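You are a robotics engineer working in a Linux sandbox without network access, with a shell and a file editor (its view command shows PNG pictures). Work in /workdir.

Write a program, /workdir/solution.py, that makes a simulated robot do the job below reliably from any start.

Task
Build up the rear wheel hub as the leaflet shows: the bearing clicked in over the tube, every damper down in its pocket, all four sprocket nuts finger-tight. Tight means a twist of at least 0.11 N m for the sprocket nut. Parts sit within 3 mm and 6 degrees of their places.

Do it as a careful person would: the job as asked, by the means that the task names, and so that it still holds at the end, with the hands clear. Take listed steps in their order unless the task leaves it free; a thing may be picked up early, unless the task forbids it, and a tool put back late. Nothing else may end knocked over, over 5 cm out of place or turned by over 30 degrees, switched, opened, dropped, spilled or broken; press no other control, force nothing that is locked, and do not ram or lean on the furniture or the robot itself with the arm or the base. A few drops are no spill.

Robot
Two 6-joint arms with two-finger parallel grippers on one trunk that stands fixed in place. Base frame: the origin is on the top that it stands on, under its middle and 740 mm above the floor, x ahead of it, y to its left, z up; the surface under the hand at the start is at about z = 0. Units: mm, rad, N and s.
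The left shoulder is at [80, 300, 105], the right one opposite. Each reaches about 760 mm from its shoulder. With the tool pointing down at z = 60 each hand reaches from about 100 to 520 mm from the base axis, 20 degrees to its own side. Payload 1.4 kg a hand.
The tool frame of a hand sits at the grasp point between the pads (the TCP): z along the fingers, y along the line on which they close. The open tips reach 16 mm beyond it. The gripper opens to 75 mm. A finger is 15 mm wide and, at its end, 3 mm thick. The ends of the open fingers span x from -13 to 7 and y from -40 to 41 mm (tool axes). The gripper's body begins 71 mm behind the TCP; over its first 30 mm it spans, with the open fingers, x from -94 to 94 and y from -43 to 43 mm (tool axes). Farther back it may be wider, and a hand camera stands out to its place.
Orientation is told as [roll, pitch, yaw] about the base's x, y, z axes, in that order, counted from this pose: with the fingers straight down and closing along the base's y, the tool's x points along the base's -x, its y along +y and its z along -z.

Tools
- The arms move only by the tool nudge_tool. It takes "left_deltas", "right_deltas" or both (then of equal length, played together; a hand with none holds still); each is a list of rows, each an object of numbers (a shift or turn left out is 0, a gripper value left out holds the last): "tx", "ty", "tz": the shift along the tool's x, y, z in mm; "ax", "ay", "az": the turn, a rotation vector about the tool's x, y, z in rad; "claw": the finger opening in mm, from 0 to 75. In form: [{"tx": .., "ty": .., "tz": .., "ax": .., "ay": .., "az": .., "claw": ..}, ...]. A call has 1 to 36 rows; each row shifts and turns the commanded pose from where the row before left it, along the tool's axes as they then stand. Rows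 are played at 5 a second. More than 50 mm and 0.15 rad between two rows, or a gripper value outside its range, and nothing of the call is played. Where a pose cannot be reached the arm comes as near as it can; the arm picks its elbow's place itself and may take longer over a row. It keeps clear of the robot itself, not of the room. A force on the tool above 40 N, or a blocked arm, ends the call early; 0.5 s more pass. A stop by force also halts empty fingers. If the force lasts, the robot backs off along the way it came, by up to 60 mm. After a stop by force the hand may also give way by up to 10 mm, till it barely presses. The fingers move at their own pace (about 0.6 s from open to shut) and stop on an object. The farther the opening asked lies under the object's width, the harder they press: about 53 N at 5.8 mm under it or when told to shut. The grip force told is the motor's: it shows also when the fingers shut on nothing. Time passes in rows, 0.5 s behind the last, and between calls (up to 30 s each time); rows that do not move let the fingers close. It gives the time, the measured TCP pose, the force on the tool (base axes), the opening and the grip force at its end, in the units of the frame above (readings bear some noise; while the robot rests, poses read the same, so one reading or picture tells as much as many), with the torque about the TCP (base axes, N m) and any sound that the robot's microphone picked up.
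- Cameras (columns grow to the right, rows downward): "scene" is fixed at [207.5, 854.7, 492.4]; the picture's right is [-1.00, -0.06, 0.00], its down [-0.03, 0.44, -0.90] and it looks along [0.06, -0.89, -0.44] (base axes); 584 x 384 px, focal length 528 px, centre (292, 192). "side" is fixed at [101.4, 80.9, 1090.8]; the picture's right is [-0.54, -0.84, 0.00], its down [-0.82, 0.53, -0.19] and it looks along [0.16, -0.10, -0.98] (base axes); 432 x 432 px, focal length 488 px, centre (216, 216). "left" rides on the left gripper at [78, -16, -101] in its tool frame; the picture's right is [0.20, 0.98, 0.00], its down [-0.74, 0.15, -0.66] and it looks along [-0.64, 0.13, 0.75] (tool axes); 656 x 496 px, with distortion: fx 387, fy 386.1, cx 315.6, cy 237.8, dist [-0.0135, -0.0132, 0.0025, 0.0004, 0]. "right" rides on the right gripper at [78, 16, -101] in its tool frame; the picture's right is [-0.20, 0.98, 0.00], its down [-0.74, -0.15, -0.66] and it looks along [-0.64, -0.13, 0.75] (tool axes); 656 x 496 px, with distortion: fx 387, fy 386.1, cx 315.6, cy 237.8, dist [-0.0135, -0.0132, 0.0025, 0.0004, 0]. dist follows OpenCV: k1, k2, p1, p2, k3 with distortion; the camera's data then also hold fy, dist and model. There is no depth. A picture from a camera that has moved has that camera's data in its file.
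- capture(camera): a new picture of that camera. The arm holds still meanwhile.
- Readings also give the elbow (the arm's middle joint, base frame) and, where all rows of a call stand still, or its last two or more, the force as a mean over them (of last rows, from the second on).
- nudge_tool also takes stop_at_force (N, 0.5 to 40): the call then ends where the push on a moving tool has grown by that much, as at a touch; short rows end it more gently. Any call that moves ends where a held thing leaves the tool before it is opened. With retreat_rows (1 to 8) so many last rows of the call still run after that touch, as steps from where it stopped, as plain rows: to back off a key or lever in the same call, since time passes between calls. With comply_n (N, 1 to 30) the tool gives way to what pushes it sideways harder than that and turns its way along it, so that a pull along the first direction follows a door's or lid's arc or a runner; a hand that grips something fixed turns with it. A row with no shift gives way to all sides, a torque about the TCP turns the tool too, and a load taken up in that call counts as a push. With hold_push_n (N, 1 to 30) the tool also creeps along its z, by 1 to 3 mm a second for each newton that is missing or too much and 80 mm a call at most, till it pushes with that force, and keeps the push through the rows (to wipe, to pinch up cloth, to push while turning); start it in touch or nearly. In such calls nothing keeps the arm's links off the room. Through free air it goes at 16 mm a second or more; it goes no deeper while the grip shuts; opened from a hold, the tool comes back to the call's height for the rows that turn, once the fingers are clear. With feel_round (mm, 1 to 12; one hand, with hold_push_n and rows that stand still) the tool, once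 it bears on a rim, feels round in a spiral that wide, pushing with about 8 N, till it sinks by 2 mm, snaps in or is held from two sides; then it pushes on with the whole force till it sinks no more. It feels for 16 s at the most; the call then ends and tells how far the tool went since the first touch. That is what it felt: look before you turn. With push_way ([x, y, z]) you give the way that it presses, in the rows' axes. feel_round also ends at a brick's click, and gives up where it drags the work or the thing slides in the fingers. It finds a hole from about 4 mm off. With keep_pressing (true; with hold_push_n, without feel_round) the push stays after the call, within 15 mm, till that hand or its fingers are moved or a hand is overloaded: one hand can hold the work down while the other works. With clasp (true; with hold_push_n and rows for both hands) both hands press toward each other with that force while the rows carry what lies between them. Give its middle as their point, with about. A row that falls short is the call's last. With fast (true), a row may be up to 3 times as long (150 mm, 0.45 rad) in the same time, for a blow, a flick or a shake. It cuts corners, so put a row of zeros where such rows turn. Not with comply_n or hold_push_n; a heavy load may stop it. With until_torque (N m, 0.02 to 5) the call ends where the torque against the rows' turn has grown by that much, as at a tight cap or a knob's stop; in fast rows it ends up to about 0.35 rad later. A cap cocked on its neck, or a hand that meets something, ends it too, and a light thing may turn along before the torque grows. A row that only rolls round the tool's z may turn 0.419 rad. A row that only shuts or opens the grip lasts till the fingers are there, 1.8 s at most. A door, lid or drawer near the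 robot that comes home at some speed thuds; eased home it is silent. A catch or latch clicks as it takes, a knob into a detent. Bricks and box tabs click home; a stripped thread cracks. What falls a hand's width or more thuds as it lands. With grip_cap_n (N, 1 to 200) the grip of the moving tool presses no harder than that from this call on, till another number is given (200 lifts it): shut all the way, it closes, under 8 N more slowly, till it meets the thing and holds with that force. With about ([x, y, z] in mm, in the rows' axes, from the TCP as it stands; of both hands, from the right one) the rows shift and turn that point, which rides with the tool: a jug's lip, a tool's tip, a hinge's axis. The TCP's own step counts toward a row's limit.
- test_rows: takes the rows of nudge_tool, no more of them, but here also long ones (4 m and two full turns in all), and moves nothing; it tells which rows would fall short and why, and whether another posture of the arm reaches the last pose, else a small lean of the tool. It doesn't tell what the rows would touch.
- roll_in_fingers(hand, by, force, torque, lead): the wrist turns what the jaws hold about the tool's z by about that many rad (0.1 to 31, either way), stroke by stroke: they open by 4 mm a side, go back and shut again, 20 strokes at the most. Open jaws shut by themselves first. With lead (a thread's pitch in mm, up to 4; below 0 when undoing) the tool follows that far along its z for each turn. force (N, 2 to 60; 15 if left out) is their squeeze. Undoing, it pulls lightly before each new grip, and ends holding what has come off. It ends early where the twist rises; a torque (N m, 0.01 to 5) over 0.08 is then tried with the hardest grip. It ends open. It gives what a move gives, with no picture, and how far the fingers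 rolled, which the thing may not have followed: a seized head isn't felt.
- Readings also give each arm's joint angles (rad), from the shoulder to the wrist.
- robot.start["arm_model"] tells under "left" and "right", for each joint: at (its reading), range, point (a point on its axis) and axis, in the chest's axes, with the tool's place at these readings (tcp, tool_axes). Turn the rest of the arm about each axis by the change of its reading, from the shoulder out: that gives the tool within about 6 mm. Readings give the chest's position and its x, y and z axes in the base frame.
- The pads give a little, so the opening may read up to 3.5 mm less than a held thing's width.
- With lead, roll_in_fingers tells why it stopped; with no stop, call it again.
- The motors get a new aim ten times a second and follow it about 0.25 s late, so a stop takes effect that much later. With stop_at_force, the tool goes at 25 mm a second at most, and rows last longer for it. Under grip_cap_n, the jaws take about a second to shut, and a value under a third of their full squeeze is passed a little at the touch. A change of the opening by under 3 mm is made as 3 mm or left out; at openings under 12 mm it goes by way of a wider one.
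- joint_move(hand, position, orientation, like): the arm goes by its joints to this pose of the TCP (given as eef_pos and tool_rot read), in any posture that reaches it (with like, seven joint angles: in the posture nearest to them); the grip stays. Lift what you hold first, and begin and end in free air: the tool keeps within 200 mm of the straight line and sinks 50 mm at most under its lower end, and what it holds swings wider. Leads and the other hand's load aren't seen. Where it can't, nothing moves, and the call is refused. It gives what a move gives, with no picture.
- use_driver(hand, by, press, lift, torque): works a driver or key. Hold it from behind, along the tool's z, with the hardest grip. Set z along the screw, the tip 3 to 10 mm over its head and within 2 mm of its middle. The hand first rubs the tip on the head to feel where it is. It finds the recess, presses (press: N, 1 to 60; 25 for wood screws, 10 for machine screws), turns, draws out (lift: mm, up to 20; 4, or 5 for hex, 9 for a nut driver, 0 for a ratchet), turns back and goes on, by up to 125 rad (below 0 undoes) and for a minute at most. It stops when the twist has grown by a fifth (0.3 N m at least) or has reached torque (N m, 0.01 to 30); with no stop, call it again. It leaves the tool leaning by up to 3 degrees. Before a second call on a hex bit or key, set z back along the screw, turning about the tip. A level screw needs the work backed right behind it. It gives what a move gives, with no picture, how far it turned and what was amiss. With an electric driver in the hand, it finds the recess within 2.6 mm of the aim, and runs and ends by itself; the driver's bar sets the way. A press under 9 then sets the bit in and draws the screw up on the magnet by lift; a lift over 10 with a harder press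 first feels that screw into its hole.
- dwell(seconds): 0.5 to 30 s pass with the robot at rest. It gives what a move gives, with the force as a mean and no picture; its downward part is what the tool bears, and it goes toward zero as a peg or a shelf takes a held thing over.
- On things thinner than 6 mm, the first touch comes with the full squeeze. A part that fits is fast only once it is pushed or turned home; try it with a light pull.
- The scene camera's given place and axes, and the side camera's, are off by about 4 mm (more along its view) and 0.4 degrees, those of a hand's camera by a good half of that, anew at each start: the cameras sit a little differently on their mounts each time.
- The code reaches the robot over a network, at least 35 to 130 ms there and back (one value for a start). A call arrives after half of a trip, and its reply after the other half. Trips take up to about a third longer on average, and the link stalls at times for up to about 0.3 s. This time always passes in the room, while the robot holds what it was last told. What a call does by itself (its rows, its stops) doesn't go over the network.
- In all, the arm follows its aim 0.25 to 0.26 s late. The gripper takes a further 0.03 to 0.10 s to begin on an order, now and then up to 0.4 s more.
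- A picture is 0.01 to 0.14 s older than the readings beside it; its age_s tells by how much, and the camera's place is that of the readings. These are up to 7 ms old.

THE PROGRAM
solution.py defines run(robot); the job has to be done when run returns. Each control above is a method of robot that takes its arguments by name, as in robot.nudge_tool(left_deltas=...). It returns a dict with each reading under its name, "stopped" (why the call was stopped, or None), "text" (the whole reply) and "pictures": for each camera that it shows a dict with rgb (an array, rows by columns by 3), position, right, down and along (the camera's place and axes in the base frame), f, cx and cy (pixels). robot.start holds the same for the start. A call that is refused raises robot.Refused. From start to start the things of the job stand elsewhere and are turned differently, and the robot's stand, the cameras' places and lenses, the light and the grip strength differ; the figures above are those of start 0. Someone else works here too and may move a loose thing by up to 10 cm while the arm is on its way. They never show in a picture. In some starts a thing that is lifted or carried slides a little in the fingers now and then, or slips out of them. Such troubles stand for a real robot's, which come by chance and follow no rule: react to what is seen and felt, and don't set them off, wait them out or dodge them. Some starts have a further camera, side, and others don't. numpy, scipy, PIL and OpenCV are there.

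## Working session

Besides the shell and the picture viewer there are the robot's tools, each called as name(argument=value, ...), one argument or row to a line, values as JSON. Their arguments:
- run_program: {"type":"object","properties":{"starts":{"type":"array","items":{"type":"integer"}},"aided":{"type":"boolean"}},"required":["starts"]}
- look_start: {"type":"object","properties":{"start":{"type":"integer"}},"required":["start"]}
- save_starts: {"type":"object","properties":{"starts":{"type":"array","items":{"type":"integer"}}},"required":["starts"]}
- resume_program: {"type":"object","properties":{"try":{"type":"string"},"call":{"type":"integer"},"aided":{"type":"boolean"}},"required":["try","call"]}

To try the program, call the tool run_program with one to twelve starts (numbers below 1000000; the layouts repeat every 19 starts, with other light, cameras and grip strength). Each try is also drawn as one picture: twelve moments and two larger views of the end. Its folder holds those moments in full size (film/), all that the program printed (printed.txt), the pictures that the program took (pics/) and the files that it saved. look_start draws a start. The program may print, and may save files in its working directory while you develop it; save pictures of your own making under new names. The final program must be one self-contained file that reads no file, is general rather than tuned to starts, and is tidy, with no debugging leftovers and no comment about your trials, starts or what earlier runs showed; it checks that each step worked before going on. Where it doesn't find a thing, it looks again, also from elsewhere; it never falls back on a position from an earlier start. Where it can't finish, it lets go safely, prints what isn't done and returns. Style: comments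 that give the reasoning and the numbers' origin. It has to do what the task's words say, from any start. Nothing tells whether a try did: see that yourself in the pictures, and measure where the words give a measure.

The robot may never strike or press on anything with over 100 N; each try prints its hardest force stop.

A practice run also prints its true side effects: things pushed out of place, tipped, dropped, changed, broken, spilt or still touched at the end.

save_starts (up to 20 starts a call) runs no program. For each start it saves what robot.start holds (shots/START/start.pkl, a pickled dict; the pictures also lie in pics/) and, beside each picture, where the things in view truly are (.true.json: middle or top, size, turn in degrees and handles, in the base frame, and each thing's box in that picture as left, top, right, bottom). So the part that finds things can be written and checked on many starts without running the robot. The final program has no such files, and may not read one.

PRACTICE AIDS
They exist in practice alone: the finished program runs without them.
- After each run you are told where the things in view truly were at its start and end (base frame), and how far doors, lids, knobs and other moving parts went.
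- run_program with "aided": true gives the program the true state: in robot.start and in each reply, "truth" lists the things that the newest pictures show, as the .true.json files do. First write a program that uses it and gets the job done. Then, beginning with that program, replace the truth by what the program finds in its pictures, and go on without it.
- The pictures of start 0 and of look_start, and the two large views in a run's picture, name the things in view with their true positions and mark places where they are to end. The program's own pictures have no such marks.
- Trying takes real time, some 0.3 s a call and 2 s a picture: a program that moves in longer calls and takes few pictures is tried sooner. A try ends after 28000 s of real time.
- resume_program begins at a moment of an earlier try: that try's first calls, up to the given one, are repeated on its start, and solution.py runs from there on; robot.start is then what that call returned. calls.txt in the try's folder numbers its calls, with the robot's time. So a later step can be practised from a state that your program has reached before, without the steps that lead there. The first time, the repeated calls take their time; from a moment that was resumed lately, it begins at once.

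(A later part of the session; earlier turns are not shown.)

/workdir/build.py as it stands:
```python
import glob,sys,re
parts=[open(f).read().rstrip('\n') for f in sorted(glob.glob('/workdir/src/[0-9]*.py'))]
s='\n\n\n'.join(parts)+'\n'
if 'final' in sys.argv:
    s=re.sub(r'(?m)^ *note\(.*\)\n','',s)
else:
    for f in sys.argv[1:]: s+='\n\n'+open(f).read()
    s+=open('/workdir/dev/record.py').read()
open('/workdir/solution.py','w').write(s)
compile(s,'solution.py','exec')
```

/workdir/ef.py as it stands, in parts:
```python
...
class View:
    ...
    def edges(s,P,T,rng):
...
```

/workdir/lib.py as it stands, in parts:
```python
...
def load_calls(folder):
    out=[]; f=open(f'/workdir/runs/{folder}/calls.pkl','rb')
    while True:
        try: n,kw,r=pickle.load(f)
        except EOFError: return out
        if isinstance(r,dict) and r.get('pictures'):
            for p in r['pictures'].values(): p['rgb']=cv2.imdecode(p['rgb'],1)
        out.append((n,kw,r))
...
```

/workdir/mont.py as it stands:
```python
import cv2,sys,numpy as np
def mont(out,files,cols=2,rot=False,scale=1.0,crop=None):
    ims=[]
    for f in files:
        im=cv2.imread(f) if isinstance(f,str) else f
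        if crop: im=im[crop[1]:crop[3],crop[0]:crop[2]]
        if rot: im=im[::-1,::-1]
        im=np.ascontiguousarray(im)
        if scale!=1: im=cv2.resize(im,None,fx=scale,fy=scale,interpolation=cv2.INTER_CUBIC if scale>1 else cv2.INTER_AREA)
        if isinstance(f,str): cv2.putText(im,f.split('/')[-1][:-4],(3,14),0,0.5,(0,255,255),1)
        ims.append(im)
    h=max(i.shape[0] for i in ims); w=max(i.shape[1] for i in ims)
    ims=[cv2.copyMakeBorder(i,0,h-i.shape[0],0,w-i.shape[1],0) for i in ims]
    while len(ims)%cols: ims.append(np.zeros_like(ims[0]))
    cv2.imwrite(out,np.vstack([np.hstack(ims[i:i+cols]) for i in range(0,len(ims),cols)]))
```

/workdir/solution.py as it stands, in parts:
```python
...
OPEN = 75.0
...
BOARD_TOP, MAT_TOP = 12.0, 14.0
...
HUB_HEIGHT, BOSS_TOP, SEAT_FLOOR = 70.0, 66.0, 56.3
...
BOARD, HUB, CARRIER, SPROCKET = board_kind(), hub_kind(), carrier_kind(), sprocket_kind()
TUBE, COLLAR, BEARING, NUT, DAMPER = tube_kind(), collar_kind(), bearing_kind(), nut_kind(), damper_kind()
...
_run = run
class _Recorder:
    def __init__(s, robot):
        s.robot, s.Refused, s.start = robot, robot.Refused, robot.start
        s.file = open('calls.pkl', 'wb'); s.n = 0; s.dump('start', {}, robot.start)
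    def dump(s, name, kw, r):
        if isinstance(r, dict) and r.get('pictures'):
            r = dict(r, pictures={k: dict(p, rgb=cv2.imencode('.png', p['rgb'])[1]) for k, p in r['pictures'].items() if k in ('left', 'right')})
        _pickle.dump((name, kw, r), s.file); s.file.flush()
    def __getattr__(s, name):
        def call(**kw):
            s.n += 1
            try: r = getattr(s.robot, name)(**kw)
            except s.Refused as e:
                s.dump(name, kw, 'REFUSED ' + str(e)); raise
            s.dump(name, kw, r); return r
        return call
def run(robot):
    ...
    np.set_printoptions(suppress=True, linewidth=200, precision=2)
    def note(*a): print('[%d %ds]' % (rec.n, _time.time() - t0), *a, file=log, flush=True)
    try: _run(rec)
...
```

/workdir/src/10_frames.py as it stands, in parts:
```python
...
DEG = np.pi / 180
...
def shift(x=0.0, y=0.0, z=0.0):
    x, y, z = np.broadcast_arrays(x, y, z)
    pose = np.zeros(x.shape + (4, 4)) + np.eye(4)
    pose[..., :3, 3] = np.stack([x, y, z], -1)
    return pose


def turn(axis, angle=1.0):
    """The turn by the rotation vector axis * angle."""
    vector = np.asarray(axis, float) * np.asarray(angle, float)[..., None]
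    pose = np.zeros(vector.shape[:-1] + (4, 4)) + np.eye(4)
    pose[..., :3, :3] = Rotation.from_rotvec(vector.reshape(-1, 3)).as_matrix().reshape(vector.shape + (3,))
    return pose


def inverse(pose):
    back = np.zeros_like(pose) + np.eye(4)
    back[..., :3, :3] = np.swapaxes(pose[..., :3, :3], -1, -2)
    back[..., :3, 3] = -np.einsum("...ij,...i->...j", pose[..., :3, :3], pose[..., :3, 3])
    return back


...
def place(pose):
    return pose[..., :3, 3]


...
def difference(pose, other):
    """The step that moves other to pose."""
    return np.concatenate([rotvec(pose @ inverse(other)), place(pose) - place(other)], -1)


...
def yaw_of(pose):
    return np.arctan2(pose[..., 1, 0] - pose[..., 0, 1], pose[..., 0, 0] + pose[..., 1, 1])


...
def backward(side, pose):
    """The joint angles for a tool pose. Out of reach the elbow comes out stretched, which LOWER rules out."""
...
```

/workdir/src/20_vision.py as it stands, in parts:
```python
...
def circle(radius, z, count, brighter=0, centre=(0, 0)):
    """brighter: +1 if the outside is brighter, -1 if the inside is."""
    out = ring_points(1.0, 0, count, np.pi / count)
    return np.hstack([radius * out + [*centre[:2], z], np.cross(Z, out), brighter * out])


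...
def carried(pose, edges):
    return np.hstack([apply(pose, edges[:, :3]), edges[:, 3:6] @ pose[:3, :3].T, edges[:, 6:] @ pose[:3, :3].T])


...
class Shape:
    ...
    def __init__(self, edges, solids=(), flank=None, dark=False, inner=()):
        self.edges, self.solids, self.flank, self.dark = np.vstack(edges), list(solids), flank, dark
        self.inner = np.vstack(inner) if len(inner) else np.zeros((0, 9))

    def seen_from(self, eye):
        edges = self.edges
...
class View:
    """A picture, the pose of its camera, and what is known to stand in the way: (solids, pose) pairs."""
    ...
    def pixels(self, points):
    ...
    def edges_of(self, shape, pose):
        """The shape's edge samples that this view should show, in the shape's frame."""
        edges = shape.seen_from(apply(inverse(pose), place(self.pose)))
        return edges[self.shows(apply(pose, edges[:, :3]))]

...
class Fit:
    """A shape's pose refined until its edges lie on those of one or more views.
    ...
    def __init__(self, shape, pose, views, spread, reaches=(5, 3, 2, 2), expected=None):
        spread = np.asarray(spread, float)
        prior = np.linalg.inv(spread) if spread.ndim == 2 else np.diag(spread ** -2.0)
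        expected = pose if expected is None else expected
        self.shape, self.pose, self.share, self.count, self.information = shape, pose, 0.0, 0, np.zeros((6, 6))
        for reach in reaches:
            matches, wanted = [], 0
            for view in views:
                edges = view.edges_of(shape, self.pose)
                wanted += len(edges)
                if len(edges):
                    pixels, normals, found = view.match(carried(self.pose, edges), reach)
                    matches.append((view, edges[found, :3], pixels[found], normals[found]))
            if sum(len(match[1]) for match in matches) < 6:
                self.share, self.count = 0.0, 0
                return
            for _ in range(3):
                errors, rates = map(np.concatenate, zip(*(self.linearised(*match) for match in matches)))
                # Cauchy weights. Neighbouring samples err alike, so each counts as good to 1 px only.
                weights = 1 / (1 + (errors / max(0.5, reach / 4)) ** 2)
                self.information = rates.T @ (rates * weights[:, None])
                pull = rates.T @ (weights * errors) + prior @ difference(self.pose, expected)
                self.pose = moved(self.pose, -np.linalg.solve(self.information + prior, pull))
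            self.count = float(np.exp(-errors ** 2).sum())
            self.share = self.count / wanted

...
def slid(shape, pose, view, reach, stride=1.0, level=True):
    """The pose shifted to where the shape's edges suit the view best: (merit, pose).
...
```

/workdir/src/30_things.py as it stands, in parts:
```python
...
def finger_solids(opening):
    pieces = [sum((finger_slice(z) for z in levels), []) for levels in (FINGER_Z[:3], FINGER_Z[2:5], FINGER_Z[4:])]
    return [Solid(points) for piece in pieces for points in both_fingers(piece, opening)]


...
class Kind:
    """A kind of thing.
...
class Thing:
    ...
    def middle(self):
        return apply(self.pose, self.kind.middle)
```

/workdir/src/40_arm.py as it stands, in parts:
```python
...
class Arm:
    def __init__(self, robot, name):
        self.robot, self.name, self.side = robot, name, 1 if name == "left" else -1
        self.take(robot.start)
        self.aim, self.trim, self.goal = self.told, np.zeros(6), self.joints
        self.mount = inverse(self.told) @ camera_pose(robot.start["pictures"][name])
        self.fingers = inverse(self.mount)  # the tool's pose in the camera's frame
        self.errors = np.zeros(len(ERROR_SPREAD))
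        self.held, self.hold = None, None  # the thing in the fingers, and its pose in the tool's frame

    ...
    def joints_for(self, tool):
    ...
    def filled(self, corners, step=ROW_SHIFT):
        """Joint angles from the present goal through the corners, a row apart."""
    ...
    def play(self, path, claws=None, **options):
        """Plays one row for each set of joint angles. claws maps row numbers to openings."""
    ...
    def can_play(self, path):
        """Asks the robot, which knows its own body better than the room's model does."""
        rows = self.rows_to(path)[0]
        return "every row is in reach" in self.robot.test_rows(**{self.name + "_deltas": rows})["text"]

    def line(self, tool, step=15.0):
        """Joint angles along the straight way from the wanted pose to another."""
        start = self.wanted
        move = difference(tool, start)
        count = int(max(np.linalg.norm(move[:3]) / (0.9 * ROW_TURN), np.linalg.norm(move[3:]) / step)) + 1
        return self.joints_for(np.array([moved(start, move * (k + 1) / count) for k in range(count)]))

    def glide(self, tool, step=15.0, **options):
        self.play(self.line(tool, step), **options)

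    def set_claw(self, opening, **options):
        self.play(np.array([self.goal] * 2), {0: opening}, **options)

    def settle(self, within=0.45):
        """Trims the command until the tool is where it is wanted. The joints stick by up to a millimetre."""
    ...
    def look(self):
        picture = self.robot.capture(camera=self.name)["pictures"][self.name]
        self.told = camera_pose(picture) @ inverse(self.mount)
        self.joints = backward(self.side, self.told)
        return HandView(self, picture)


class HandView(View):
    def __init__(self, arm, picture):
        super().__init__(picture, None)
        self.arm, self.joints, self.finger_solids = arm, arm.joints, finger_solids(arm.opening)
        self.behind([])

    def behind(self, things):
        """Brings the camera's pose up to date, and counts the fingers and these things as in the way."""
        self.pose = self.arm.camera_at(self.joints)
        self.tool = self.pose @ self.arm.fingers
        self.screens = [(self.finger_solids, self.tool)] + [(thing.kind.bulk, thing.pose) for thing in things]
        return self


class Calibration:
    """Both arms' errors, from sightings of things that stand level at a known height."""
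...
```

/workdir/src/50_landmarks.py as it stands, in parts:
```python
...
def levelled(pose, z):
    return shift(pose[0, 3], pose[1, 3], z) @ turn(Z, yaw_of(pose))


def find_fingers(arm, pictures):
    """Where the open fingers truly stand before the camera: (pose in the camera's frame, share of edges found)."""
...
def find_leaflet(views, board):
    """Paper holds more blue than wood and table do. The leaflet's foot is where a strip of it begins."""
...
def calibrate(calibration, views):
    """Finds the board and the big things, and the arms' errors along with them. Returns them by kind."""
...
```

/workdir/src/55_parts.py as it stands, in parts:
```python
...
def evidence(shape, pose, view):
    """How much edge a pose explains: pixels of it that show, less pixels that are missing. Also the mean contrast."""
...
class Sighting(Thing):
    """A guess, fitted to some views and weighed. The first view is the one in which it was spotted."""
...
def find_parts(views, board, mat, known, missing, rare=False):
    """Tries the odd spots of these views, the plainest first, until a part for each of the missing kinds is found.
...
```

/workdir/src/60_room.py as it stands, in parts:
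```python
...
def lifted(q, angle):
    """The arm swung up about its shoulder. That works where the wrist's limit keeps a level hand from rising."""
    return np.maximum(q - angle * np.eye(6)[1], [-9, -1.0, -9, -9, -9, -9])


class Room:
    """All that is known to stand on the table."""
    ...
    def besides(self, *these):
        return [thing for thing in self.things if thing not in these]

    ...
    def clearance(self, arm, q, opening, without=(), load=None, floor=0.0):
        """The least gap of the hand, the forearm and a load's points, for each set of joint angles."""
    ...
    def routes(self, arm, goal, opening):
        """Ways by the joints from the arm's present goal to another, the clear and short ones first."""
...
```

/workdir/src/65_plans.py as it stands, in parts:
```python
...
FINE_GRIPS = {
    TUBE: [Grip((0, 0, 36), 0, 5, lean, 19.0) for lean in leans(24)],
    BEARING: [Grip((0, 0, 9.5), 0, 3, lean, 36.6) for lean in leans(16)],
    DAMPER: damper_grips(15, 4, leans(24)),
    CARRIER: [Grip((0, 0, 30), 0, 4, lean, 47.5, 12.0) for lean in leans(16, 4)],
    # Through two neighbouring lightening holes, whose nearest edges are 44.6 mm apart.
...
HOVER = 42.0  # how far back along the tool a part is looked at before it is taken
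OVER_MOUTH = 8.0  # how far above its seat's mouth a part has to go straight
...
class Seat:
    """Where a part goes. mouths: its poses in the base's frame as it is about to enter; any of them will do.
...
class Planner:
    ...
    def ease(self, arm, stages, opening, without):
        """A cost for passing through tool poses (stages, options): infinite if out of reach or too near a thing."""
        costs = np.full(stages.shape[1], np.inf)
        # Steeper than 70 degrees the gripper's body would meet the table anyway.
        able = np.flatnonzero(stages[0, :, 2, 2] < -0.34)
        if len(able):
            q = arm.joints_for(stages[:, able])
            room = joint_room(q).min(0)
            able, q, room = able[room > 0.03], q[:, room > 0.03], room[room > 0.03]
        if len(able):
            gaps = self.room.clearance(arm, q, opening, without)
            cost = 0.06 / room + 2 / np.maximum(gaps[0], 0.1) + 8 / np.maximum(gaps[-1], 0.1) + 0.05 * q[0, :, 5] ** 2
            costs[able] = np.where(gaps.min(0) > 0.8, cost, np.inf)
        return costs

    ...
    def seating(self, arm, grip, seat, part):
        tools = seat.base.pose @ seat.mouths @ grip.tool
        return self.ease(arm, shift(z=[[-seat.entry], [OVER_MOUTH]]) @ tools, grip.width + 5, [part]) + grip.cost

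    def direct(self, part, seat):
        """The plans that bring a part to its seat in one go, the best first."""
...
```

```bash
cd /workdir
cat > src/70_hands.py <<'E'
# ---------------------------------------------------------------- looking, taking and putting

# Joint angles of the right arm from which its camera covers its half of the table; mirrored for the left.
SURVEY = np.array([[-0.1, -0.2, 1.76, 1.4, -0.42, 1.86], [0.12, -0.46, 1.98, 1.41, -0.45, 1.93],
                   [0.06, -0.33, 1.89, 1.41, 0.46, -1.03], [0.64, 0.39, 1.14, 1.12, 0.47, -1.77],
                   [0.71, 0.24, 1.29, 1.32, 0.45, -1.88], [0.0, -0.74, 1.97, 1.41, 0.17, -1.19],
                   [-0.35, -0.55, 2.02, 1.41, 0.46, -1.76]])
PARK = np.array([-0.35, -0.55, 1.9, 1.4, 0, 0])


class Trouble(Exception):
    """Something didn't go as planned; the step begins again with a new look."""


def own(arm, q):
    return q * [-arm.side, 1, 1, 1, -arm.side, -arm.side]


def in_axes(pose, spread):
    """The covariance in world axes of six deviations about and along a pose's own axes."""
    axes = np.kron(np.eye(2), pose[:3, :3])
    return axes @ np.diag(np.square(spread)) @ axes.T


class Hands:
    def __init__(self, robot):
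        self.robot, self.room = robot, Room()
        self.arms = [Arm(robot, "right"), Arm(robot, "left")]
        self.planner = Planner(self.room, self.arms)
        self.assembly = []  # the hub and what is on it

    # ---- going about

    def travel(self, arm, goal, opening=None):
        for other in self.arms:
            if other is not arm:
                self.park(other)
        self.go(arm, goal, opening)

    def go(self, arm, goal, opening=None):
        for corners in self.room.routes(arm, goal, max(arm.opening, opening or 0)):
            path = arm.filled(corners)
            if arm.can_play(path):
                arm.trim = np.zeros(6)
                arm.play(np.vstack([path, goal]), None if opening is None else {max(0, len(path) - 3): opening})
                return
        raise Trouble("the %s hand has no clear way" % arm.name)

    def park(self, arm):
        if np.abs(arm.goal - own(arm, PARK)).max() > 0.05:
            self.go(arm, own(arm, PARK))

    # ---- seeing

    def survey(self):
        views = []
        for arm in self.arms:
            arm.play(arm.filled([own(arm, PARK)]))
        for arm in self.arms:
            pictures = []
            for q in own(arm, SURVEY):
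                arm.play(arm.filled([q]))
                pictures.append(arm.look())
            arm.play(arm.filled([own(arm, PARK)]))
            arm.fingers, share = find_fingers(arm, [view.picture for view in pictures])
            note("fingers", share)
            views += pictures
        self.calibration = Calibration(self.arms)
        landmarks = calibrate(self.calibration, views)
        self.board, self.hub, self.carrier, self.sprocket = (landmarks[kind] for kind in (BOARD, HUB, CARRIER, SPROCKET))
        self.mat, self.assembly, self.views = self.hub.pose, [self.hub], views
        self.room.things += landmarks.values()
        self.room.things.append(find_leaflet([view.behind([self.hub, self.carrier, self.sprocket]) for view in views], self.board))
        missing = [TUBE, BEARING, COLLAR] + [DAMPER, NUT] * 4
        self.room.things += find_parts(views, self.board, self.mat, self.room.besides(self.board), missing)
        note([(thing.kind.name, thing.middle.round()) for thing in self.room.things])

    def screens(self, *these):
        return self.room.besides(self.board, *these)

    def see_part(self, part, view):
        """Brings a loose part's pose up to date from a close view."""
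        view.behind(self.screens(part))
        kind, before = part.kind, part.pose
        if kind in FEET:
            fit = Fit(kind.shape, slid(kind.shape, part.pose, view, 10, 1.5)[1], [view], [0.003, 0.003, 0.05, 5, 5, 1.0], (4, 3, 2, 2), levelled(part.pose, FEET[kind]))
            part.pose = fit.pose
            note("  see", kind.name, fit.share, fit.count, difference(part.pose, before))
            return
        seen = Sighting(kind, slid(kind.shape, part.pose, view, 12, 1.5)[1], part.flat, [view])
        note("  see", kind.name, round(seen.score), round(seen.contrast, 2), seen.sure, difference(seen.pose, before), "z", seen.pose[2, 3])
        if not seen.sure:
            raise Trouble("the %s isn't where it was" % kind.name)
        part.pose = seen.pose

    def see_held(self, arm, view):
        part = arm.held
        view.behind([])
        expected = view.tool @ arm.hold
        start = slid(part.kind.shape, expected, view, 8, 1.0, level=False)[1]
        fit = Fit(part.kind.shape, start, [view], in_axes(view.tool, [0.02, 0.05, 0.05, 2, 0.6, 0.7]), (4, 3, 2, 2), expected)
        note("  held", part.kind.name, round(fit.share, 2), round(fit.count), np.round(evidence(part.kind.shape, fit.pose, view), 2), difference(inverse(view.tool) @ fit.pose, arm.hold) * [57, 57, 57, 1, 1, 1])
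        part.pose, arm.hold = fit.pose, inverse(view.tool) @ fit.pose
        note("view", view, part)

    def see_base(self, base, view):
        view.behind([thing for thing in self.screens(base) if thing is not self.hub])
        expected = levelled(base.pose, base.level)
        start = slid(base.kind.shape, base.pose, view, 8, 1.0)[1]
        fit = Fit(base.kind.shape, start, [view], [0.003, 0.003, 0.03, 3, 3, 0.7], (4, 3, 2, 2), expected)
        note("  base", base.kind.name, round(fit.share, 2), round(fit.count), difference(fit.pose, expected) * [57, 57, 57, 1, 1, 1])
        change = fit.pose @ inverse(base.pose)
        for thing in self.assembly:
            thing.pose = change @ thing.pose
        note("view", view, base)

    # ---- taking

    def take(self, part, plan):
        arm, grip = plan.arm, plan.grip
        hold = inverse(plan.symmetry @ grip.tool)
        hover = arm.joints_for(part.pose @ inverse(hold) @ shift(z=-HOVER))
        wide = self.room.clearance(arm, hover, OPEN) > 5
        self.travel(arm, hover, OPEN if wide else grip.opening)
        self.see_part(part, arm.look())
        tool = part.pose @ inverse(hold)
        path = arm.line(tool @ shift(z=-HOVER / 2))
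        arm.play(np.vstack([path] + [path[-1:]] * 2), {0: grip.opening})
        arm.settle(0.8)
        arm.glide(tool, 5.0)
        arm.settle(0.8)
        before = arm.tool
        arm.set_claw(0)
        note("  took", part.kind.name, arm.opening, arm.reply[arm.name + "_gripper_force"], difference(arm.tool, tool), difference(arm.tool, before))
        arm.held, arm.hold = part, inverse(before) @ part.pose
        arm.hold = shift(y=place(hold)[1] - place(arm.hold)[1]) @ arm.hold
        arm.glide(tool @ shift(z=-HOVER), 8.0)
        note("  lifted", arm.opening, difference(arm.tool, arm.wanted))

    def let_go(self, arm, opening):
        part = arm.held
        part.pose, arm.held = arm.tool @ arm.hold, None
        arm.set_claw(opening)

    # ---- putting

    def tool_over(self, arm, plan, height):
        """The tool's pose that holds the part so high over its mouth."""
        return plan.seat.base.pose @ shift(z=height) @ plan.end @ inverse(arm.hold)

    def watch(self, arm, base):
        view = arm.look()
        self.see_held(arm, view)
        self.see_base(base, view)

    def enter(self, arm, plan):
        seat = plan.seat
        self.travel(arm, lifted(arm.joints_for(self.tool_over(arm, plan, OVER_MOUTH)), 0.05))
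        self.watch(arm, seat.base)
        for attempt in range(5):
            arm.glide(self.tool_over(arm, plan, 3.0), 6.0)
            arm.settle()
            self.watch(arm, seat.base)
            arm.glide(self.tool_over(arm, plan, 2.0))
            arm.settle()
            height = 2.0
            while height > -seat.entry:
                height = max(height - (1.5 if height > -5 else 4), -seat.entry - 0.01)
                arm.glide(self.tool_over(arm, plan, height), 2.0)
                lag = difference(arm.tool, arm.wanted)
                note("   down", height, lag[3:], arm.reply[arm.name + "_contact_force"])
                if lag[5] > 3:
                    break
                if height > -1:
                    arm.trim[3:5] -= 0.5 * lag[3:5]
            else:
                return
        raise Trouble("the %s doesn't go in" % arm.held.kind.name)

    def withdraw(self, arm, plan):
        arm.glide(shift(z=plan.seat.entry + OVER_MOUTH) @ arm.wanted, 6.0)
        arm.play(arm.filled([lifted(arm.goal, 0.08)]), {0: OPEN})
E
python3 - <<'E'
p='/workdir/src/40_arm.py'; s=open(p).read()
s=s.replace('''        self.arm, self.joints, self.finger_solids = arm, arm.joints, finger_solids(arm.opening)
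''','''        self.arm, self.joints, self.picture = arm, arm.joints, picture
        self.finger_solids = finger_solids(arm.opening)
''')
open(p,'w').write(s)
E
cat > dev/record.py <<'E'


# ---- development only: records every call and reply
import pickle as _pickle, sys as _sys, time as _time, traceback as _traceback, io as _io, os as _os
_run = run
class _Recorder:
    def __init__(s, robot):
        s.robot, s.Refused, s.start = robot, robot.Refused, robot.start
        s.file = open('calls.pkl', 'wb'); s.n = 0; s.dump('start', {}, robot.start)
    def dump(s, name, kw, r):
        if isinstance(r, dict) and r.get('pictures'):
            r = dict(r, pictures={k: dict(p, rgb=cv2.imencode('.png', p['rgb'])[1]) for k, p in r['pictures'].items() if k in ('left', 'right')})
        _pickle.dump((name, kw, r), s.file); s.file.flush()
    def __getattr__(s, name):
        def call(**kw):
            s.n += 1
            try: r = getattr(s.robot, name)(**kw)
            except s.Refused as e:
                s.dump(name, kw, 'REFUSED ' + str(e)); raise
            s.dump(name, kw, r)
            extra = [l for l in r['text'].split('\n') if l and not l.startswith(('left_', 'right_', 'chest', 'time_s', 'every row', 'left joints', 'right joints'))]
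            if extra and name != 'capture': note('    >', name, ' / '.join(extra)[:400])
            return r
        return call
class _P(_pickle.Pickler):
    def persistent_id(s, o):
        if isinstance(o, Kind): return ('kind', o.name)
        if type(o).__name__ in ('_Recorder', 'Replay'): return ('robot', 0)
        if isinstance(o, type) and globals().get(o.__name__) is o and o.__module__ == Kind.__module__: return ('class', o.__name__)
        if isinstance(o, HandView):
            return ('view', o.arm.name, o.joints, o.finger_solids, dict(o.picture, rgb=cv2.imencode('.png', o.picture['rgb'])[1].tobytes()), id(o))
def _save(job, name):
    with open(name + '.ck', 'wb') as f: _P(f).dump((_rec.n, job.__dict__))
    note('checkpoint', name)
def _load(path, robot, cls):
    views = {}
    class U(_pickle.Unpickler):
        def persistent_load(s, p):
            if p[0] == 'kind': return globals()[p[1].upper()]
            if p[0] == 'robot': return robot
            if p[0] == 'class': return globals()[p[1]]
            if p[5] not in views:
                v = HandView.__new__(HandView); pic = dict(p[4], rgb=cv2.imdecode(np.frombuffer(p[4]['rgb'], np.uint8), 1))
                View.__init__(v, pic, None); v.arm, v.joints, v.finger_solids, v.picture = p[1], p[2], p[3], pic; views[p[5]] = v
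            return views[p[5]]
    n, d = U(open(path, 'rb')).load(); job = cls.__new__(cls); job.__dict__.update(d)
    for v in views.values(): v.arm = [a for a in job.arms if a.name == v.arm][0]; v.behind([])
    return job
_shots = {}
def _view(view, thing):
    sc = 2; key = _rec.n
    im = _shots.get(key)
    if im is None: _shots.clear(); im = _shots[key] = cv2.resize(view.rgb[:, :, ::-1], None, fx=sc, fy=sc, interpolation=cv2.INTER_CUBIC)
    E = carried(thing.pose, view.edges_of(thing.kind.shape, thing.pose))
    for u in (view.pixels(E[:, :3]) + .5) * sc - .5 if len(E) else []:
        cv2.circle(im, (int(u[0] * 16), int(u[1] * 16)), 14, (0, 255, 0) if thing.kind in FEET else (0, 0, 255), -1, cv2.LINE_AA, 4)
    cv2.imwrite('o%04d.jpg' % key, im[:780][::-1, ::-1], [cv2.IMWRITE_JPEG_QUALITY, 88])
def run(robot):
    global note, _rec
    _rec = rec = _Recorder(robot); log = open('log.txt', 'w'); t0 = _time.time()
    np.set_printoptions(suppress=True, linewidth=250, precision=2, legacy='1.25')
    def note(*a):
        if a[0] == 'view': return _view(*a[1:])
        if a[0] == 'save': return _save(*a[1:])
        print('[%d %ds]' % (rec.n, _time.time() - t0), *[round(x, 2) if isinstance(x, float) else x for x in a], file=log, flush=True)
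    try: _run(rec)
    except Exception:
        note(_traceback.format_exc()); print(_traceback.format_exc()[-700:])
    note('end')
E
cat > dev/e1.py <<'E'
def rnd(z): return shift(z=z) @ turn(Z, np.arange(24) * 15 * DEG)
def four(z): return shift(z=z) @ turn(Z, np.arange(4) * 90 * DEG)
def run(robot):
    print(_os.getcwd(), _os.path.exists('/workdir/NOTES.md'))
    H = Hands(robot); H.survey(); H.hub.level = MAT_TOP; note('save', H, 'survey')
    of = lambda k: [t for t in H.room.things if t.kind is k and t not in H.assembly]
    def put(part, seat):
        plan = H.planner.direct(part, seat)[0]; arm = plan.arm
        note('PLAN', part.kind.name, arm.name, plan.grip.lean / DEG, plan.cost)
        H.take(part, plan); note('save', H, part.kind.name + '_taken'); H.enter(arm, plan); H.let_go(arm, plan.grip.width + 5); H.withdraw(arm, plan)
        H.assembly.append(part); v = arm.look(); H.see_base(seat.base, v); note('save', H, part.kind.name + '_in')
    t = of(TUBE)[0]; put(t, Seat(H.hub, rnd(SEAT_FLOOR), 16, 44)); t.pose = H.hub.pose @ shift(z=12)
    put(of(BEARING)[0], Seat(H.hub, rnd(BOSS_TOP), 3.5, 9.7))
E
python3 build.py dev/e1.py
```

```text
(no output)
```

run_program(
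  starts=[2],
  aided=true,
)

```text
start 2: the program ran to its end; ended at 89 s after 54 calls; force stops 0; side effects: rh tube is still touched; picture: runs/008_start2/film.png
truly, at the start (base frame, mm): long distance tube middle [158.0, 65.0, 22.0], turned -9.0 degrees; black rubber damper middle [431.0, -15.0, 22.0], turned 162.0 degrees; black rubber damper middle [448.0, -117.0, 22.0], turned -152.0 degrees; black rubber damper middle [445.0, -228.0, 22.0], turned 149.0 degrees; black rubber damper middle [307.0, -295.0, 22.0], turned -122.0 degrees; sprocket carrier middle [280.0, 220.0, 33.0], turned -90.0 degrees; gold sprocket middle [392.0, 332.0, 29.0], turned -90.0 degrees; short black axle collar middle [223.0, -241.0, 24.0], turned -22.0 degrees; orange wheel bearing middle [127.0, -122.0, 6.0], turned -49.0 degrees; sprocket nut middle [323.0, -109.0, 19.0], turned 165.0 degrees; sprocket nut middle [422.0, 146.0, 19.0], turned 130.0 degrees; sprocket nut middle [119.0, -3.0, 7.0], turned -15.0 degrees; sprocket nut middle [299.0, -231.0, 19.0], turned 25.0 degrees; rear wheel hub middle [315.0, 60.0, 49.0], turned -90.0 degrees; hub parts board middle [350.0, 60.0, 13.0], turned -90.0 degrees; hub leaflet middle [628.0, 82.0, 133.0], turned -90.0 degrees
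truly, at the end (base frame, mm): long distance tube middle [159.0, 65.0, 61.0], turned -9.0 degrees; black rubber damper middle [431.0, -15.0, 22.0], turned 162.0 degrees; black rubber damper middle [448.0, -117.0, 22.0], turned -152.0 degrees; black rubber damper middle [445.0, -228.0, 22.0], turned 149.0 degrees; black rubber damper middle [307.0, -295.0, 22.0], turned -122.0 degrees; sprocket carrier middle [280.0, 220.0, 33.0], turned -90.0 degrees; gold sprocket middle [392.0, 332.0, 29.0], turned -90.0 degrees; short black axle collar middle [223.0, -241.0, 24.0], turned -22.0 degrees; orange wheel bearing middle [127.0, -122.0, 6.0], turned -49.0 degrees; sprocket nut middle [323.0, -109.0, 19.0], turned 165.0 degrees; sprocket nut middle [422.0, 146.0, 19.0], turned 130.0 degrees; sprocket nut middle [119.0, -3.0, 7.0], turned -15.0 degrees; sprocket nut middle [299.0, -231.0, 19.0], turned 25.0 degrees; rear wheel hub middle [315.0, 60.0, 49.0], turned -90.0 degrees; hub parts board middle [350.0, 60.0, 13.0], turned -90.0 degrees
/workdir/runs/008_start2 True
rt, plan); note('save', H, part.kind.name + '_taken'); H.enter(arm, plan); H.let_go(arm, plan.grip.width + 5); H.withdraw(arm, plan)
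                                                                    ~~~~~~~^^^^^^^^^^^
  File "solution.py", line 1528, in enter
    self.travel(arm, lifted(arm.joints_for(self.tool_over(arm, plan, OVER_MOUTH)), 0.05))
    ~~~~~~~~~~~^^^^^^^^^^^^^^^^^^^^^^^^^^^^^^^^^^^^^^^^^^^^^^^^^^^^^^^^^^^^^^^^^^^^^^^^^^
  File "solution.py", line 1408, in travel
    self.go(arm, goal, opening)
    ~~~~~~~^^^^^^^^^^^^^^^^^^^^
  File "solution.py", line 1417, in go
    raise Trouble("the %s hand has no clear way" % arm.name)
<run_path>.Trouble: the left hand has no clear way
```

```bash
cd /workdir && cat runs/008_start2/log.txt | cut -c1-420; ls runs/008_start2
```

```text
[17 30s] fingers 0.8
[32 59s] fingers 0.81
[32 75s] first sightings [('hub', 'r', 0.83), ('hub', 'r', 0.86), ('sprocket', 'l', 0.97), ('carrier', 'l', 0.82), ('sprocket', 'l', 0.95), ('carrier', 'l', 0.89), ('sprocket', 'l', 0.97), ('hub', 'l', 0.86), ('hub', 'l', 0.85), ('carrier', 'l', 0.93), ('sprocket', 'l', 0.97), ('carrier', 'l', 0.91), ('sprocket', 'l', 0.97)]
[32 77s] sightings 29 misfit 0.8 1.4
[32 77s] sightings 29 misfit 1.1 2.0
[32 78s] sightings 29 misfit 1.3 2.6
[32 84s]    at [ 229.14 -241.31   15.  ] 3 5 collar 0 54 0.83 True
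[32 86s]    at [ 311.61 -293.47   15.  ] 3 5 damper 0 124 0.84 True
[32 88s]    at [437.   -95.82  15.  ] 3 5 damper 0 111 0.83 True
[32 90s]    at [423.12 -34.35  15.  ] 3 5 damper 0 128 0.87 True
[32 92s]    at [ 125.32 -130.96   15.  ] 2 8 bearing 0 71 0.65 True
[32 95s]    at [ 125.32 -111.14   15.  ] 2 6 bearing 0 71 0.65 True
[32 97s]    at [ 325.96 -105.73   15.  ] 3 5 nut 0 22 0.71 True
[32 99s]    at [ 452.86 -204.88   15.  ] 3 5 damper 0 95 0.78 True
[32 102s]    at [149.07  78.77  15.  ] 3 20 tube 0 41 0.69 True
[32 103s]    at [ 301.7  -228.07   15.  ] 3 5 nut 0 29 0.8 True
[32 104s]    at [425.18 151.32  15.  ] 2 5 nut 0 29 0.83 True
[32 106s]    at [ 123.29 -109.6    15.  ] 2 11 bearing 0 71 0.66 True
[32 107s]    at [121.31  -0.55  15.  ] 2 5 nut 0 28 0.77 True
[32 108s]    at [ 136.59 -130.3    15.  ] 2 2 bearing 0 97 0.84 True
[32 108s] [('stand', array([ 29.,   0., 350.])), ('hub', array([316.,  63.,  49.])), ('carrier', array([281., 223.,  33.])), ('sprocket', array([392., 336.,  29.])), ('board', array([351.,  64.,   6.])), ('leaflet', array([628.,  90., 132.])), ('collar', array([ 225., -238.,   23.])), ('damper', array([ 309., -292.,   23.])), ('damper', array([ 450., -114.,   23.])), ('damper', array([433., -12.,  23.])), ('nut', arr
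[32 109s] checkpoint survey
[32 109s] PLAN tube left 0.0 2.74
[35 135s]   see tube 92 0.73 True [-0.    0.    0.07  1.17 -0.95 -0.13] z -0.33
[39 141s]   took tube 17.4 59.7 [-0.    0.   -0.   -0.14 -0.13  0.32] [-0.  -0.   0.  -0.1  0.  -0.3]
[40 143s]   lifted 17.4 [-0.    0.   -0.   -0.26 -0.05 -2.08]
[40 144s] checkpoint tube_taken
[41 145s]     > test_rows left hand would fall short: row 15, 16, 17, 18, 19, 20, 21 (row 15: joint 6 at its end (1 is at the shoulder); short by 4.0 mm and 0.052 rad; no clear posture reaches the last pose from here)
[42 145s]     > test_rows left hand would fall short: row 16, 17, 18, 19, 20 (row 16: joint 6 at its end (1 is at the shoulder); short by 3.0 mm and 0.052 rad; no clear posture reaches the last pose from here)
[43 146s]     > test_rows left hand would fall short: row 15, 16, 17, 18, 19, 20, 21, 22 (row 15: joint 6 at its end (1 is at the shoulder); short by 5.0 mm and 0.052 rad; no clear posture reaches the last pose from here)
[44 146s]     > test_rows left hand would fall short: row 18, 19, 20, 21 (row 18: joint 6 at its end (1 is at the shoulder); short by 4.0 mm and 0.052 rad; no clear posture reaches the last pose from here)
[45 146s]     > test_rows left hand would fall short: row 16, 17, 18, 19, 20, 21, 22 (row 16: joint 6 at its end (1 is at the shoulder); short by 3.0 mm and 0.052 rad; no clear posture reaches the last pose from here)
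[46 147s]     > test_rows left hand would fall short: row 15, 16, 17, 18, 19, 20, 21, 22 (row 15: joint 6 at its end (1 is at the shoulder); short by 5.0 mm and 0.052 rad; no clear posture reaches the last pose from here)
[47 147s]     > test_rows left hand would fall short: row 18, 19, 20, 21, 22 (row 18: joint 6 at its end (1 is at the shoulder); short by 3.0 mm and 0.052 rad; no clear posture reaches the last pose from here)
[48 147s]     > test_rows left hand would fall short: row 16, 17, 18, 19, 20, 21, 22, 23 (row 16: joint 6 at its end (1 is at the shoulder); short by 4.0 mm and 0.052 rad; no clear posture reaches the last pose from here)
[49 148s]     > test_rows left hand would fall short: row 18, 19, 20, 21, 22, 23, 24 (row 18: joint 6 at its end (1 is at the shoulder); short by 3.0 mm and 0.052 rad; no clear posture reaches the last pose from here)
[50 149s]     > test_rows left hand would fall short: row 18, 19, 20, 21, 22, 23, 24, 25 (row 18: joint 6 at its end (1 is at the shoulder); short by 3.0 mm and 0.052 rad; no clear posture reaches the last pose from here)
[51 149s]     > test_rows left hand would fall short: row 21, 22, 23, 24, 25, 26, 27, 28 (row 21: joint 6 at its end (1 is at the shoulder); short by 6.0 mm and 0.122 rad; no clear posture reaches the last pose from here)
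[52 149s]     > test_rows left hand would fall short: row 16, 17, 18 (row 16: joint 6 at its end (1 is at the shoulder); short by 7.0 mm and 0.14 rad; no clear posture reaches the last pose from here)
[53 150s]     > test_rows left hand would fall short: row 15, 16, 17, 18, 19 (row 15: joint 6 at its end (1 is at the shoulder); short by 3.0 mm and 0.052 rad; no clear posture reaches the last pose from here)
[54 150s]     > test_rows left hand would fall short: row 15, 16, 17, 18, 19, 20, 21 (row 15: joint 6 at its end (1 is at the shoulder); short by 4.0 mm and 0.052 rad; no clear posture reaches the last pose from here)
[54 150s] Traceback (most recent call last):
  File "solution.py", line 1633, in run
    try: _run(rec)
         ~~~~^^^^^
  File "solution.py", line 1566, in run
    t = of(TUBE)[0]; put(t, Seat(H.hub, rnd(SEAT_FLOOR), 16, 44)); t.pose = H.hub.pose @ shift(z=12)
                     ~~~^^^^^^^^^^^^^^^^^^^^^^^^^^^^^^^^^^^^^^^^^
  File "solution.py", line 1564, in put
    H.take(part, plan); note('save', H, part.kind.name + '_taken'); H.enter(arm, plan); H.let_go(arm, plan.grip.width + 5); H.withdraw(arm, plan)
                                                                    ~~~~~~~^^^^^^^^^^^
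  File "solution.py", line 1528, in enter
    self.travel(arm, lifted(arm.joints_for(self.tool_over(arm, plan, OVER_MOUTH)), 0.05))
    ~~~~~~~~~~~^^^^^^^^^^^^^^^^^^^^^^^^^^^^^^^^^^^^^^^^^^^^^^^^^^^^^^^^^^^^^^^^^^^^^^^^^^
  File "solution.py", line 1408, in travel
    self.go(arm, goal, opening)
    ~~~~~~~^^^^^^^^^^^^^^^^^^^^
  File "solution.py", line 1417, in go
    raise Trouble("the %s hand has no clear way" % arm.name)
<run_path>.Trouble: the left hand has no clear way

[54 150s] end
calls.pkl
calls.txt
film
film.png
log.txt
pics
printed.txt
solution.py
survey.ck
tube_taken.ck
```

```bash
cd /workdir && cat >> lib.py <<'E'
_note=note
def run(robot): pass
exec(open('/workdir/dev/record.py').read())
def ck(path,cls=None): return _load('/workdir/runs/'+path+'.ck',None,cls or globals().get('Job',Hands))
E
python3 - <<'E'
import re
p='/workdir/src/20_vision.py'; s=open(p).read()
s=s.replace('''            self.count = float(np.exp(-errors ** 2).sum())
''','''            if shape.round:
                self.pose = self.pose @ turn(Z, -yaw_of(inverse(expected) @ self.pose))
            self.count = float(np.exp(-errors ** 2).sum())
''')
s=s.replace('''        self.inner = np.vstack(inner) if len(inner) else np.zeros((0, 9))
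''','''        self.inner = np.vstack(inner) if len(inner) else np.zeros((0, 9))
        self.round = np.abs((self.edges[:, :2] * self.edges[:, 3:5]).sum(1)).max() < 1e-6
''')
open(p,'w').write(s)
p='/workdir/src/65_plans.py'; s=open(p).read()
s=s.replace('''            able, q, room = able[room > 0.03], q[:, room > 0.03], room[room > 0.03]''','''            able, q, room = able[room > 0.04], q[:, room > 0.04], room[room > 0.04]''')
s=s.replace('cost = 0.06 / room','cost = 0.1 / room')
open(p,'w').write(s)
E
python3 - <<'E'
from lib import *
H=ck('008_start2/survey'); hub=H.hub; t=[x for x in H.room.things if x.kind is TUBE][0]
seat=Seat(hub,shift(z=SEAT_FLOOR)@turn(Z,np.arange(24)*15*DEG),16,44)
arm=H.arms[1]
for g in FINE_GRIPS[TUBE]:
    c=H.planner.seating(arm,g,seat,t); print(round(g.lean/DEG),c.round(1), arm.joints_for(shift(z=8)@hub.pose@seat.mouths[c.argmin()]@g.tool))
print(arm.errors[6:12], H.arms[0].errors[6:12])
E
```

```text
-24 [inf inf inf inf inf inf inf inf inf inf inf inf inf inf inf inf inf inf inf inf inf inf inf inf] [-0.79  0.12  1.7   1.02  0.24  0.79]
-16 [inf inf inf inf inf inf inf inf inf inf inf inf inf inf inf inf inf inf inf inf inf inf inf inf] [-0.74  0.22  1.58  1.15  0.13  0.76]
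-8 [inf inf inf inf inf inf inf inf inf inf inf inf inf inf inf inf inf inf inf inf inf inf inf inf] [-0.69  0.32  1.44  1.28  0.03  0.73]
0 [2.7 2.6 2.6 2.5 2.5 3.  inf inf inf inf inf inf inf 3.8 2.5 2.5 2.5 2.5 2.6 2.7 2.7 2.8 2.8 2.7] [-0.85  0.29  1.5   1.35 -0.06 -1.47]
8 [inf inf inf inf inf inf inf inf inf inf inf inf inf inf inf inf inf inf inf inf inf inf inf inf] [-0.61  0.55  1.16  1.55 -0.14  0.65]
16 [inf inf inf inf inf inf inf inf inf inf inf inf inf inf inf inf inf inf inf inf inf inf inf inf] [-0.58  0.67  1.    1.69 -0.21  0.6 ]
24 [inf inf inf inf inf inf inf inf inf inf inf inf inf inf inf inf inf inf inf inf inf inf inf inf] [-0.56  0.82  0.83  1.85 -0.28  0.55]
[-0.01  0.    0.   -0.    0.06 -0.02] [ 0.01 -0.01  0.01 -0.01 -0.02 -0.02]
```

```bash
cd /workdir && sed -i 's/TUBE: \[Grip((0, 0, 36), 0, 5/TUBE: [Grip((0, 0, 38), 0, 5/' src/65_plans.py && python3 - <<'E'
p='/workdir/dev/record.py'; s=open(p).read()
s=s.replace("job.__dict__.update(d)\n","job.__dict__.update(d)\n    if robot is not None: robot.n = n\n")
open(p,'w').write(s)
E
cat > dev/e1.py <<'E'
def rnd(z): return shift(z=z) @ turn(Z, np.arange(24) * 15 * DEG)
def four(z): return shift(z=z) @ turn(Z, np.arange(4) * 90 * DEG)
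def run(robot):
    H = _load('/workdir/runs/008_start2/survey.ck', robot, Hands)
    of = lambda k: [t for t in H.room.things if t.kind is k and t not in H.assembly]
    def put(part, seat):
        plan = H.planner.direct(part, seat)[0]; arm = plan.arm
        note('PLAN', part.kind.name, arm.name, plan.grip.lean / DEG, plan.cost)
        H.take(part, plan); note('save', H, part.kind.name + '_taken'); H.enter(arm, plan); H.let_go(arm, plan.grip.width + 5); H.withdraw(arm, plan)
        H.assembly.append(part); v = arm.look(); H.see_base(seat.base, v); note('save', H, part.kind.name + '_in')
    t = of(TUBE)[0]; put(t, Seat(H.hub, rnd(SEAT_FLOOR), 14, 44)); t.pose = H.hub.pose @ shift(z=12)
    put(of(BEARING)[0], Seat(H.hub, rnd(BOSS_TOP + 2), 3.5, 9.7))
E
python3 build.py dev/e1.py; sed -n 30,34p runs/008_start2/calls.txt
```

```text
30 43.8 s nudge_tool
31 43.8 s capture
32 47.2 s nudge_tool
33 77.3 s test_rows
34 80.5 s nudge_tool
```

resume_program(
  try="008_start2",
  call=32,
)

```text
start 2: the program ran to its end; ended at 60 s after 22 calls; force stops 0; side effects: rh tube is still touched; picture: runs/009_start2/film.png
truly, at the start (base frame, mm): long distance tube middle [158.0, 65.0, 22.0], turned -9.0 degrees; black rubber damper middle [431.0, -15.0, 22.0], turned 162.0 degrees; black rubber damper middle [448.0, -117.0, 22.0], turned -152.0 degrees; black rubber damper middle [445.0, -228.0, 22.0], turned 149.0 degrees; black rubber damper middle [307.0, -295.0, 22.0], turned -122.0 degrees; sprocket carrier middle [280.0, 220.0, 33.0], turned -90.0 degrees; gold sprocket middle [392.0, 332.0, 29.0], turned -90.0 degrees; short black axle collar middle [223.0, -241.0, 24.0], turned -22.0 degrees; orange wheel bearing middle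 [127.0, -122.0, 6.0], turned -49.0 degrees; sprocket nut middle [323.0, -109.0, 19.0], turned 165.0 degrees; sprocket nut middle [422.0, 146.0, 19.0], turned 130.0 degrees; sprocket nut middle [119.0, -3.0, 7.0], turned -15.0 degrees; sprocket nut middle [299.0, -231.0, 19.0], turned 25.0 degrees; rear wheel hub middle [315.0, 60.0, 49.0], turned -90.0 degrees; hub parts board middle [350.0, 60.0, 13.0], turned -90.0 degrees; hub leaflet middle [628.0, 82.0, 133.0], turned -90.0 degrees
truly, at the end (base frame, mm): long distance tube middle [159.0, 63.0, 62.0], turned -9.0 degrees; black rubber damper middle [431.0, -15.0, 22.0], turned 162.0 degrees; black rubber damper middle [448.0, -117.0, 22.0], turned -152.0 degrees; black rubber damper middle [445.0, -228.0, 22.0], turned 149.0 degrees; black rubber damper middle [307.0, -295.0, 22.0], turned -122.0 degrees; sprocket carrier middle [280.0, 220.0, 33.0], turned -90.0 degrees; gold sprocket middle [392.0, 332.0, 29.0], turned -90.0 degrees; short black axle collar middle [223.0, -241.0, 24.0], turned -22.0 degrees; orange wheel bearing middle [127.0, -122.0, 6.0], turned -49.0 degrees; sprocket nut middle [323.0, -109.0, 19.0], turned 165.0 degrees; sprocket nut middle [422.0, 146.0, 19.0], turned 130.0 degrees; sprocket nut middle [119.0, -3.0, 7.0], turned -15.0 degrees; sprocket nut middle [299.0, -231.0, 19.0], turned 25.0 degrees; rear wheel hub middle [315.0, 60.0, 49.0], turned -90.0 degrees; hub parts board middle [350.0, 60.0, 13.0], turned -90.0 degrees
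rt, plan); note('save', H, part.kind.name + '_taken'); H.enter(arm, plan); H.let_go(arm, plan.grip.width + 5); H.withdraw(arm, plan)
                                                                    ~~~~~~~^^^^^^^^^^^
  File "solution.py", line 1531, in enter
    self.travel(arm, lifted(arm.joints_for(self.tool_over(arm, plan, OVER_MOUTH)), 0.05))
    ~~~~~~~~~~~^^^^^^^^^^^^^^^^^^^^^^^^^^^^^^^^^^^^^^^^^^^^^^^^^^^^^^^^^^^^^^^^^^^^^^^^^^
  File "solution.py", line 1411, in travel
    self.go(arm, goal, opening)
    ~~~~~~~^^^^^^^^^^^^^^^^^^^^
  File "solution.py", line 1420, in go
    raise Trouble("the %s hand has no clear way" % arm.name)
<run_path>.Trouble: the left hand has no clear way
```

```bash
cd /workdir && head -12 runs/009_start2/log.txt | cut -c1-300; python3 - <<'E'
from lib import *
H=ck('009_start2/tube_taken'); a=H.arms[1]; print(a.goal,a.joints,a.reply['left_joint angles'],a.reply['text'][-300:])
C=load_calls('009_start2'); print(C[0][2]['arm_model']['left'] if 'arm_model' in C[0][2] else C[0][2].keys())
for n,kw,r in C:
    if n=='test_rows' and 'short' in r['text']:
        P=a.aim.copy(); Q=[]
        for row in kw['left_deltas']:
            P=P@shift(row['tx'],row['ty'],row['tz'])@turn([row['ax'],row['ay'],row['az']]); Q.append(backward(1,P))
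        print(np.array(Q)[-9:]); print(r['text'][:300]); break
E
```

```text
[32 0s] PLAN tube left 0.0 1.91
[35 6s]   see tube 92 0.73 True [ 0.    0.   -0.    1.21 -1.07 -0.43] z -0.63
[39 11s]   took tube 17.4 59.9 [ 0.    0.    0.   -0.3   0.91  0.34] [ 0.    0.   -0.    0.1   0.21 -0.69]
[40 14s]   lifted 17.4 [ 0.    0.    0.    0.13 -0.65 -1.98]
[40 14s] checkpoint tube_taken
[41 16s]     > test_rows left hand would fall short: row 15, 16, 17, 18, 19, 20, 21, 22 (row 15: joint 6 at its end (1 is at the shoulder); short by 8.0 mm and 0.14 rad; no clear posture reaches the last pose from here)
[42 16s]     > test_rows left hand would fall short: row 16, 17, 18, 19, 20, 21 (row 16: joint 6 at its end (1 is at the shoulder); short by 7.0 mm and 0.122 rad; no clear posture reaches the last pose from here)
[43 16s]     > test_rows left hand would fall short: row 15, 16, 17, 18, 19, 20, 21, 22, 23, 24 (row 15: joint 6 at its end (1 is at the shoulder); short by 6.0 mm and 0.07 rad; no clear posture reaches the last pose from here)
[44 17s]     > test_rows left hand would fall short: row 18, 19, 20, 21, 22 (row 18: joint 6 at its end (1 is at the shoulder); short by 9.0 mm and 0.14 rad; no clear posture reaches the last pose from here)
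[45 17s]     > test_rows left hand would fall short: row 16, 17, 18, 19, 20, 21, 22, 23 (row 16: joint 6 at its end (1 is at the shoulder); short by 7.0 mm and 0.14 rad; no clear posture reaches the last pose from here)
[46 17s]     > test_rows left hand would fall short: row 15, 16, 17, 18, 19, 20, 21, 22, 23 (row 15: joint 6 at its end (1 is at the shoulder); short by 10.0 mm and 0.14 rad; no clear posture reaches the last pose from here)
[47 18s]     > test_rows left hand would fall short: row 18, 19, 20, 21, 22, 23 (row 18: joint 6 at its end (1 is at the shoulder); short by 8.0 mm and 0.14 rad; no clear posture reaches the last pose from here)
[-1.15  0.1   1.86  1.18 -0.07 -0.04] [-1.15  0.1   1.87  1.17 -0.07 -0.04] [1.152, 0.105, 0.0, 1.864, 1.175, 1.499, -0.038]  75.1
right_gripper_force: 0.0
right_joint angles: [-0.358, -0.552, 0.0, 1.902, 1.403, 1.566, -0.007]
right_elbow: [-51.0, -259.1, 330.2]
left joints allow a turn about the tool's z of: [2.094, -2.269]
chest position: [-0.1, 0.1, 105.1]
chest axes: [[1.0, 0.0, 0.0], [0.0, 1.0, 0.0], [0.0, 0.0, 1.0]]
{'at': [0.00419, 0.43563, 0.0, 1.26606, 1.43885, 1.56992, 0.00611], 'range': [[-2.58309, 3.01942], [-1.53589, 2.05949], [0.0, 0.0], [0.03491, 3.05433], [-1.53589, 1.53589], [0.03491, 3.10669], [-2.05949, 2.05949]], 'point': [[60.0, 300.0, -40.9], [80.0, 299.9, 0.0], [80.0, 299.9, 0.0], [191.4, 299.4, 239.4], [442.1, 298.4, 266.9], [481.7, 298.3, 192.9], [442.3, 298.4, 157.6]], 'axis': [[0.0, 0.0, -1.0], [0.0041, 1.0, 0.0], [0.0, 0.0, 0.0], [0.0041, 1.0, 0.0], [0.0041, 1.0, 0.0], [1.0, -0.0041, 0.0012], [-0.0012, 0.0008, 1.0]], 'slides': [False, False, False, False, False, False, False], 'tcp': [398.4, 298.2, 26.6], 'tool_axes': [[-1.0, -0.002, -0.0012], [-0.002, 1.0, -0.0008], [0.0012, -0.0008, -1.0]]}
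[[-0.86 -0.13  1.74  1.28 -0.07 -2.09]
 [-0.84 -0.14  1.73  1.29 -0.07 -2.24]
 [-0.82 -0.14  1.72  1.3  -0.07 -2.4 ]
 [-0.8  -0.15  1.71  1.31 -0.07 -2.56]
 [-0.77 -0.16  1.7   1.31 -0.07 -2.71]
 [-0.75 -0.17  1.69  1.32 -0.07 -2.87]
 [-0.75 -0.09  1.68  1.32 -0.06 -2.87]
 [-0.75 -0.    1.68  1.32 -0.06 -2.87]
 [-0.75  0.08  1.68  1.32 -0.06 -2.87]]
left hand would fall short: row 15, 16, 17, 18, 19, 20, 21, 22 (row 15: joint 6 at its end (1 is at the shoulder); short by 8.0 mm and 0.14 rad; no clear posture reaches the last pose from here)
```

```bash
cd /workdir && python3 - <<'E'
p='/workdir/src/70_hands.py'; s=open(p).read()
s=s.replace('''        hold = inverse(plan.symmetry @ grip.tool)
''','''        part.pose, hold = part.pose @ plan.symmetry, inverse(grip.tool)
''')
open(p,'w').write(s)
E
python3 build.py dev/e1.py
```

```text
(no output)
```

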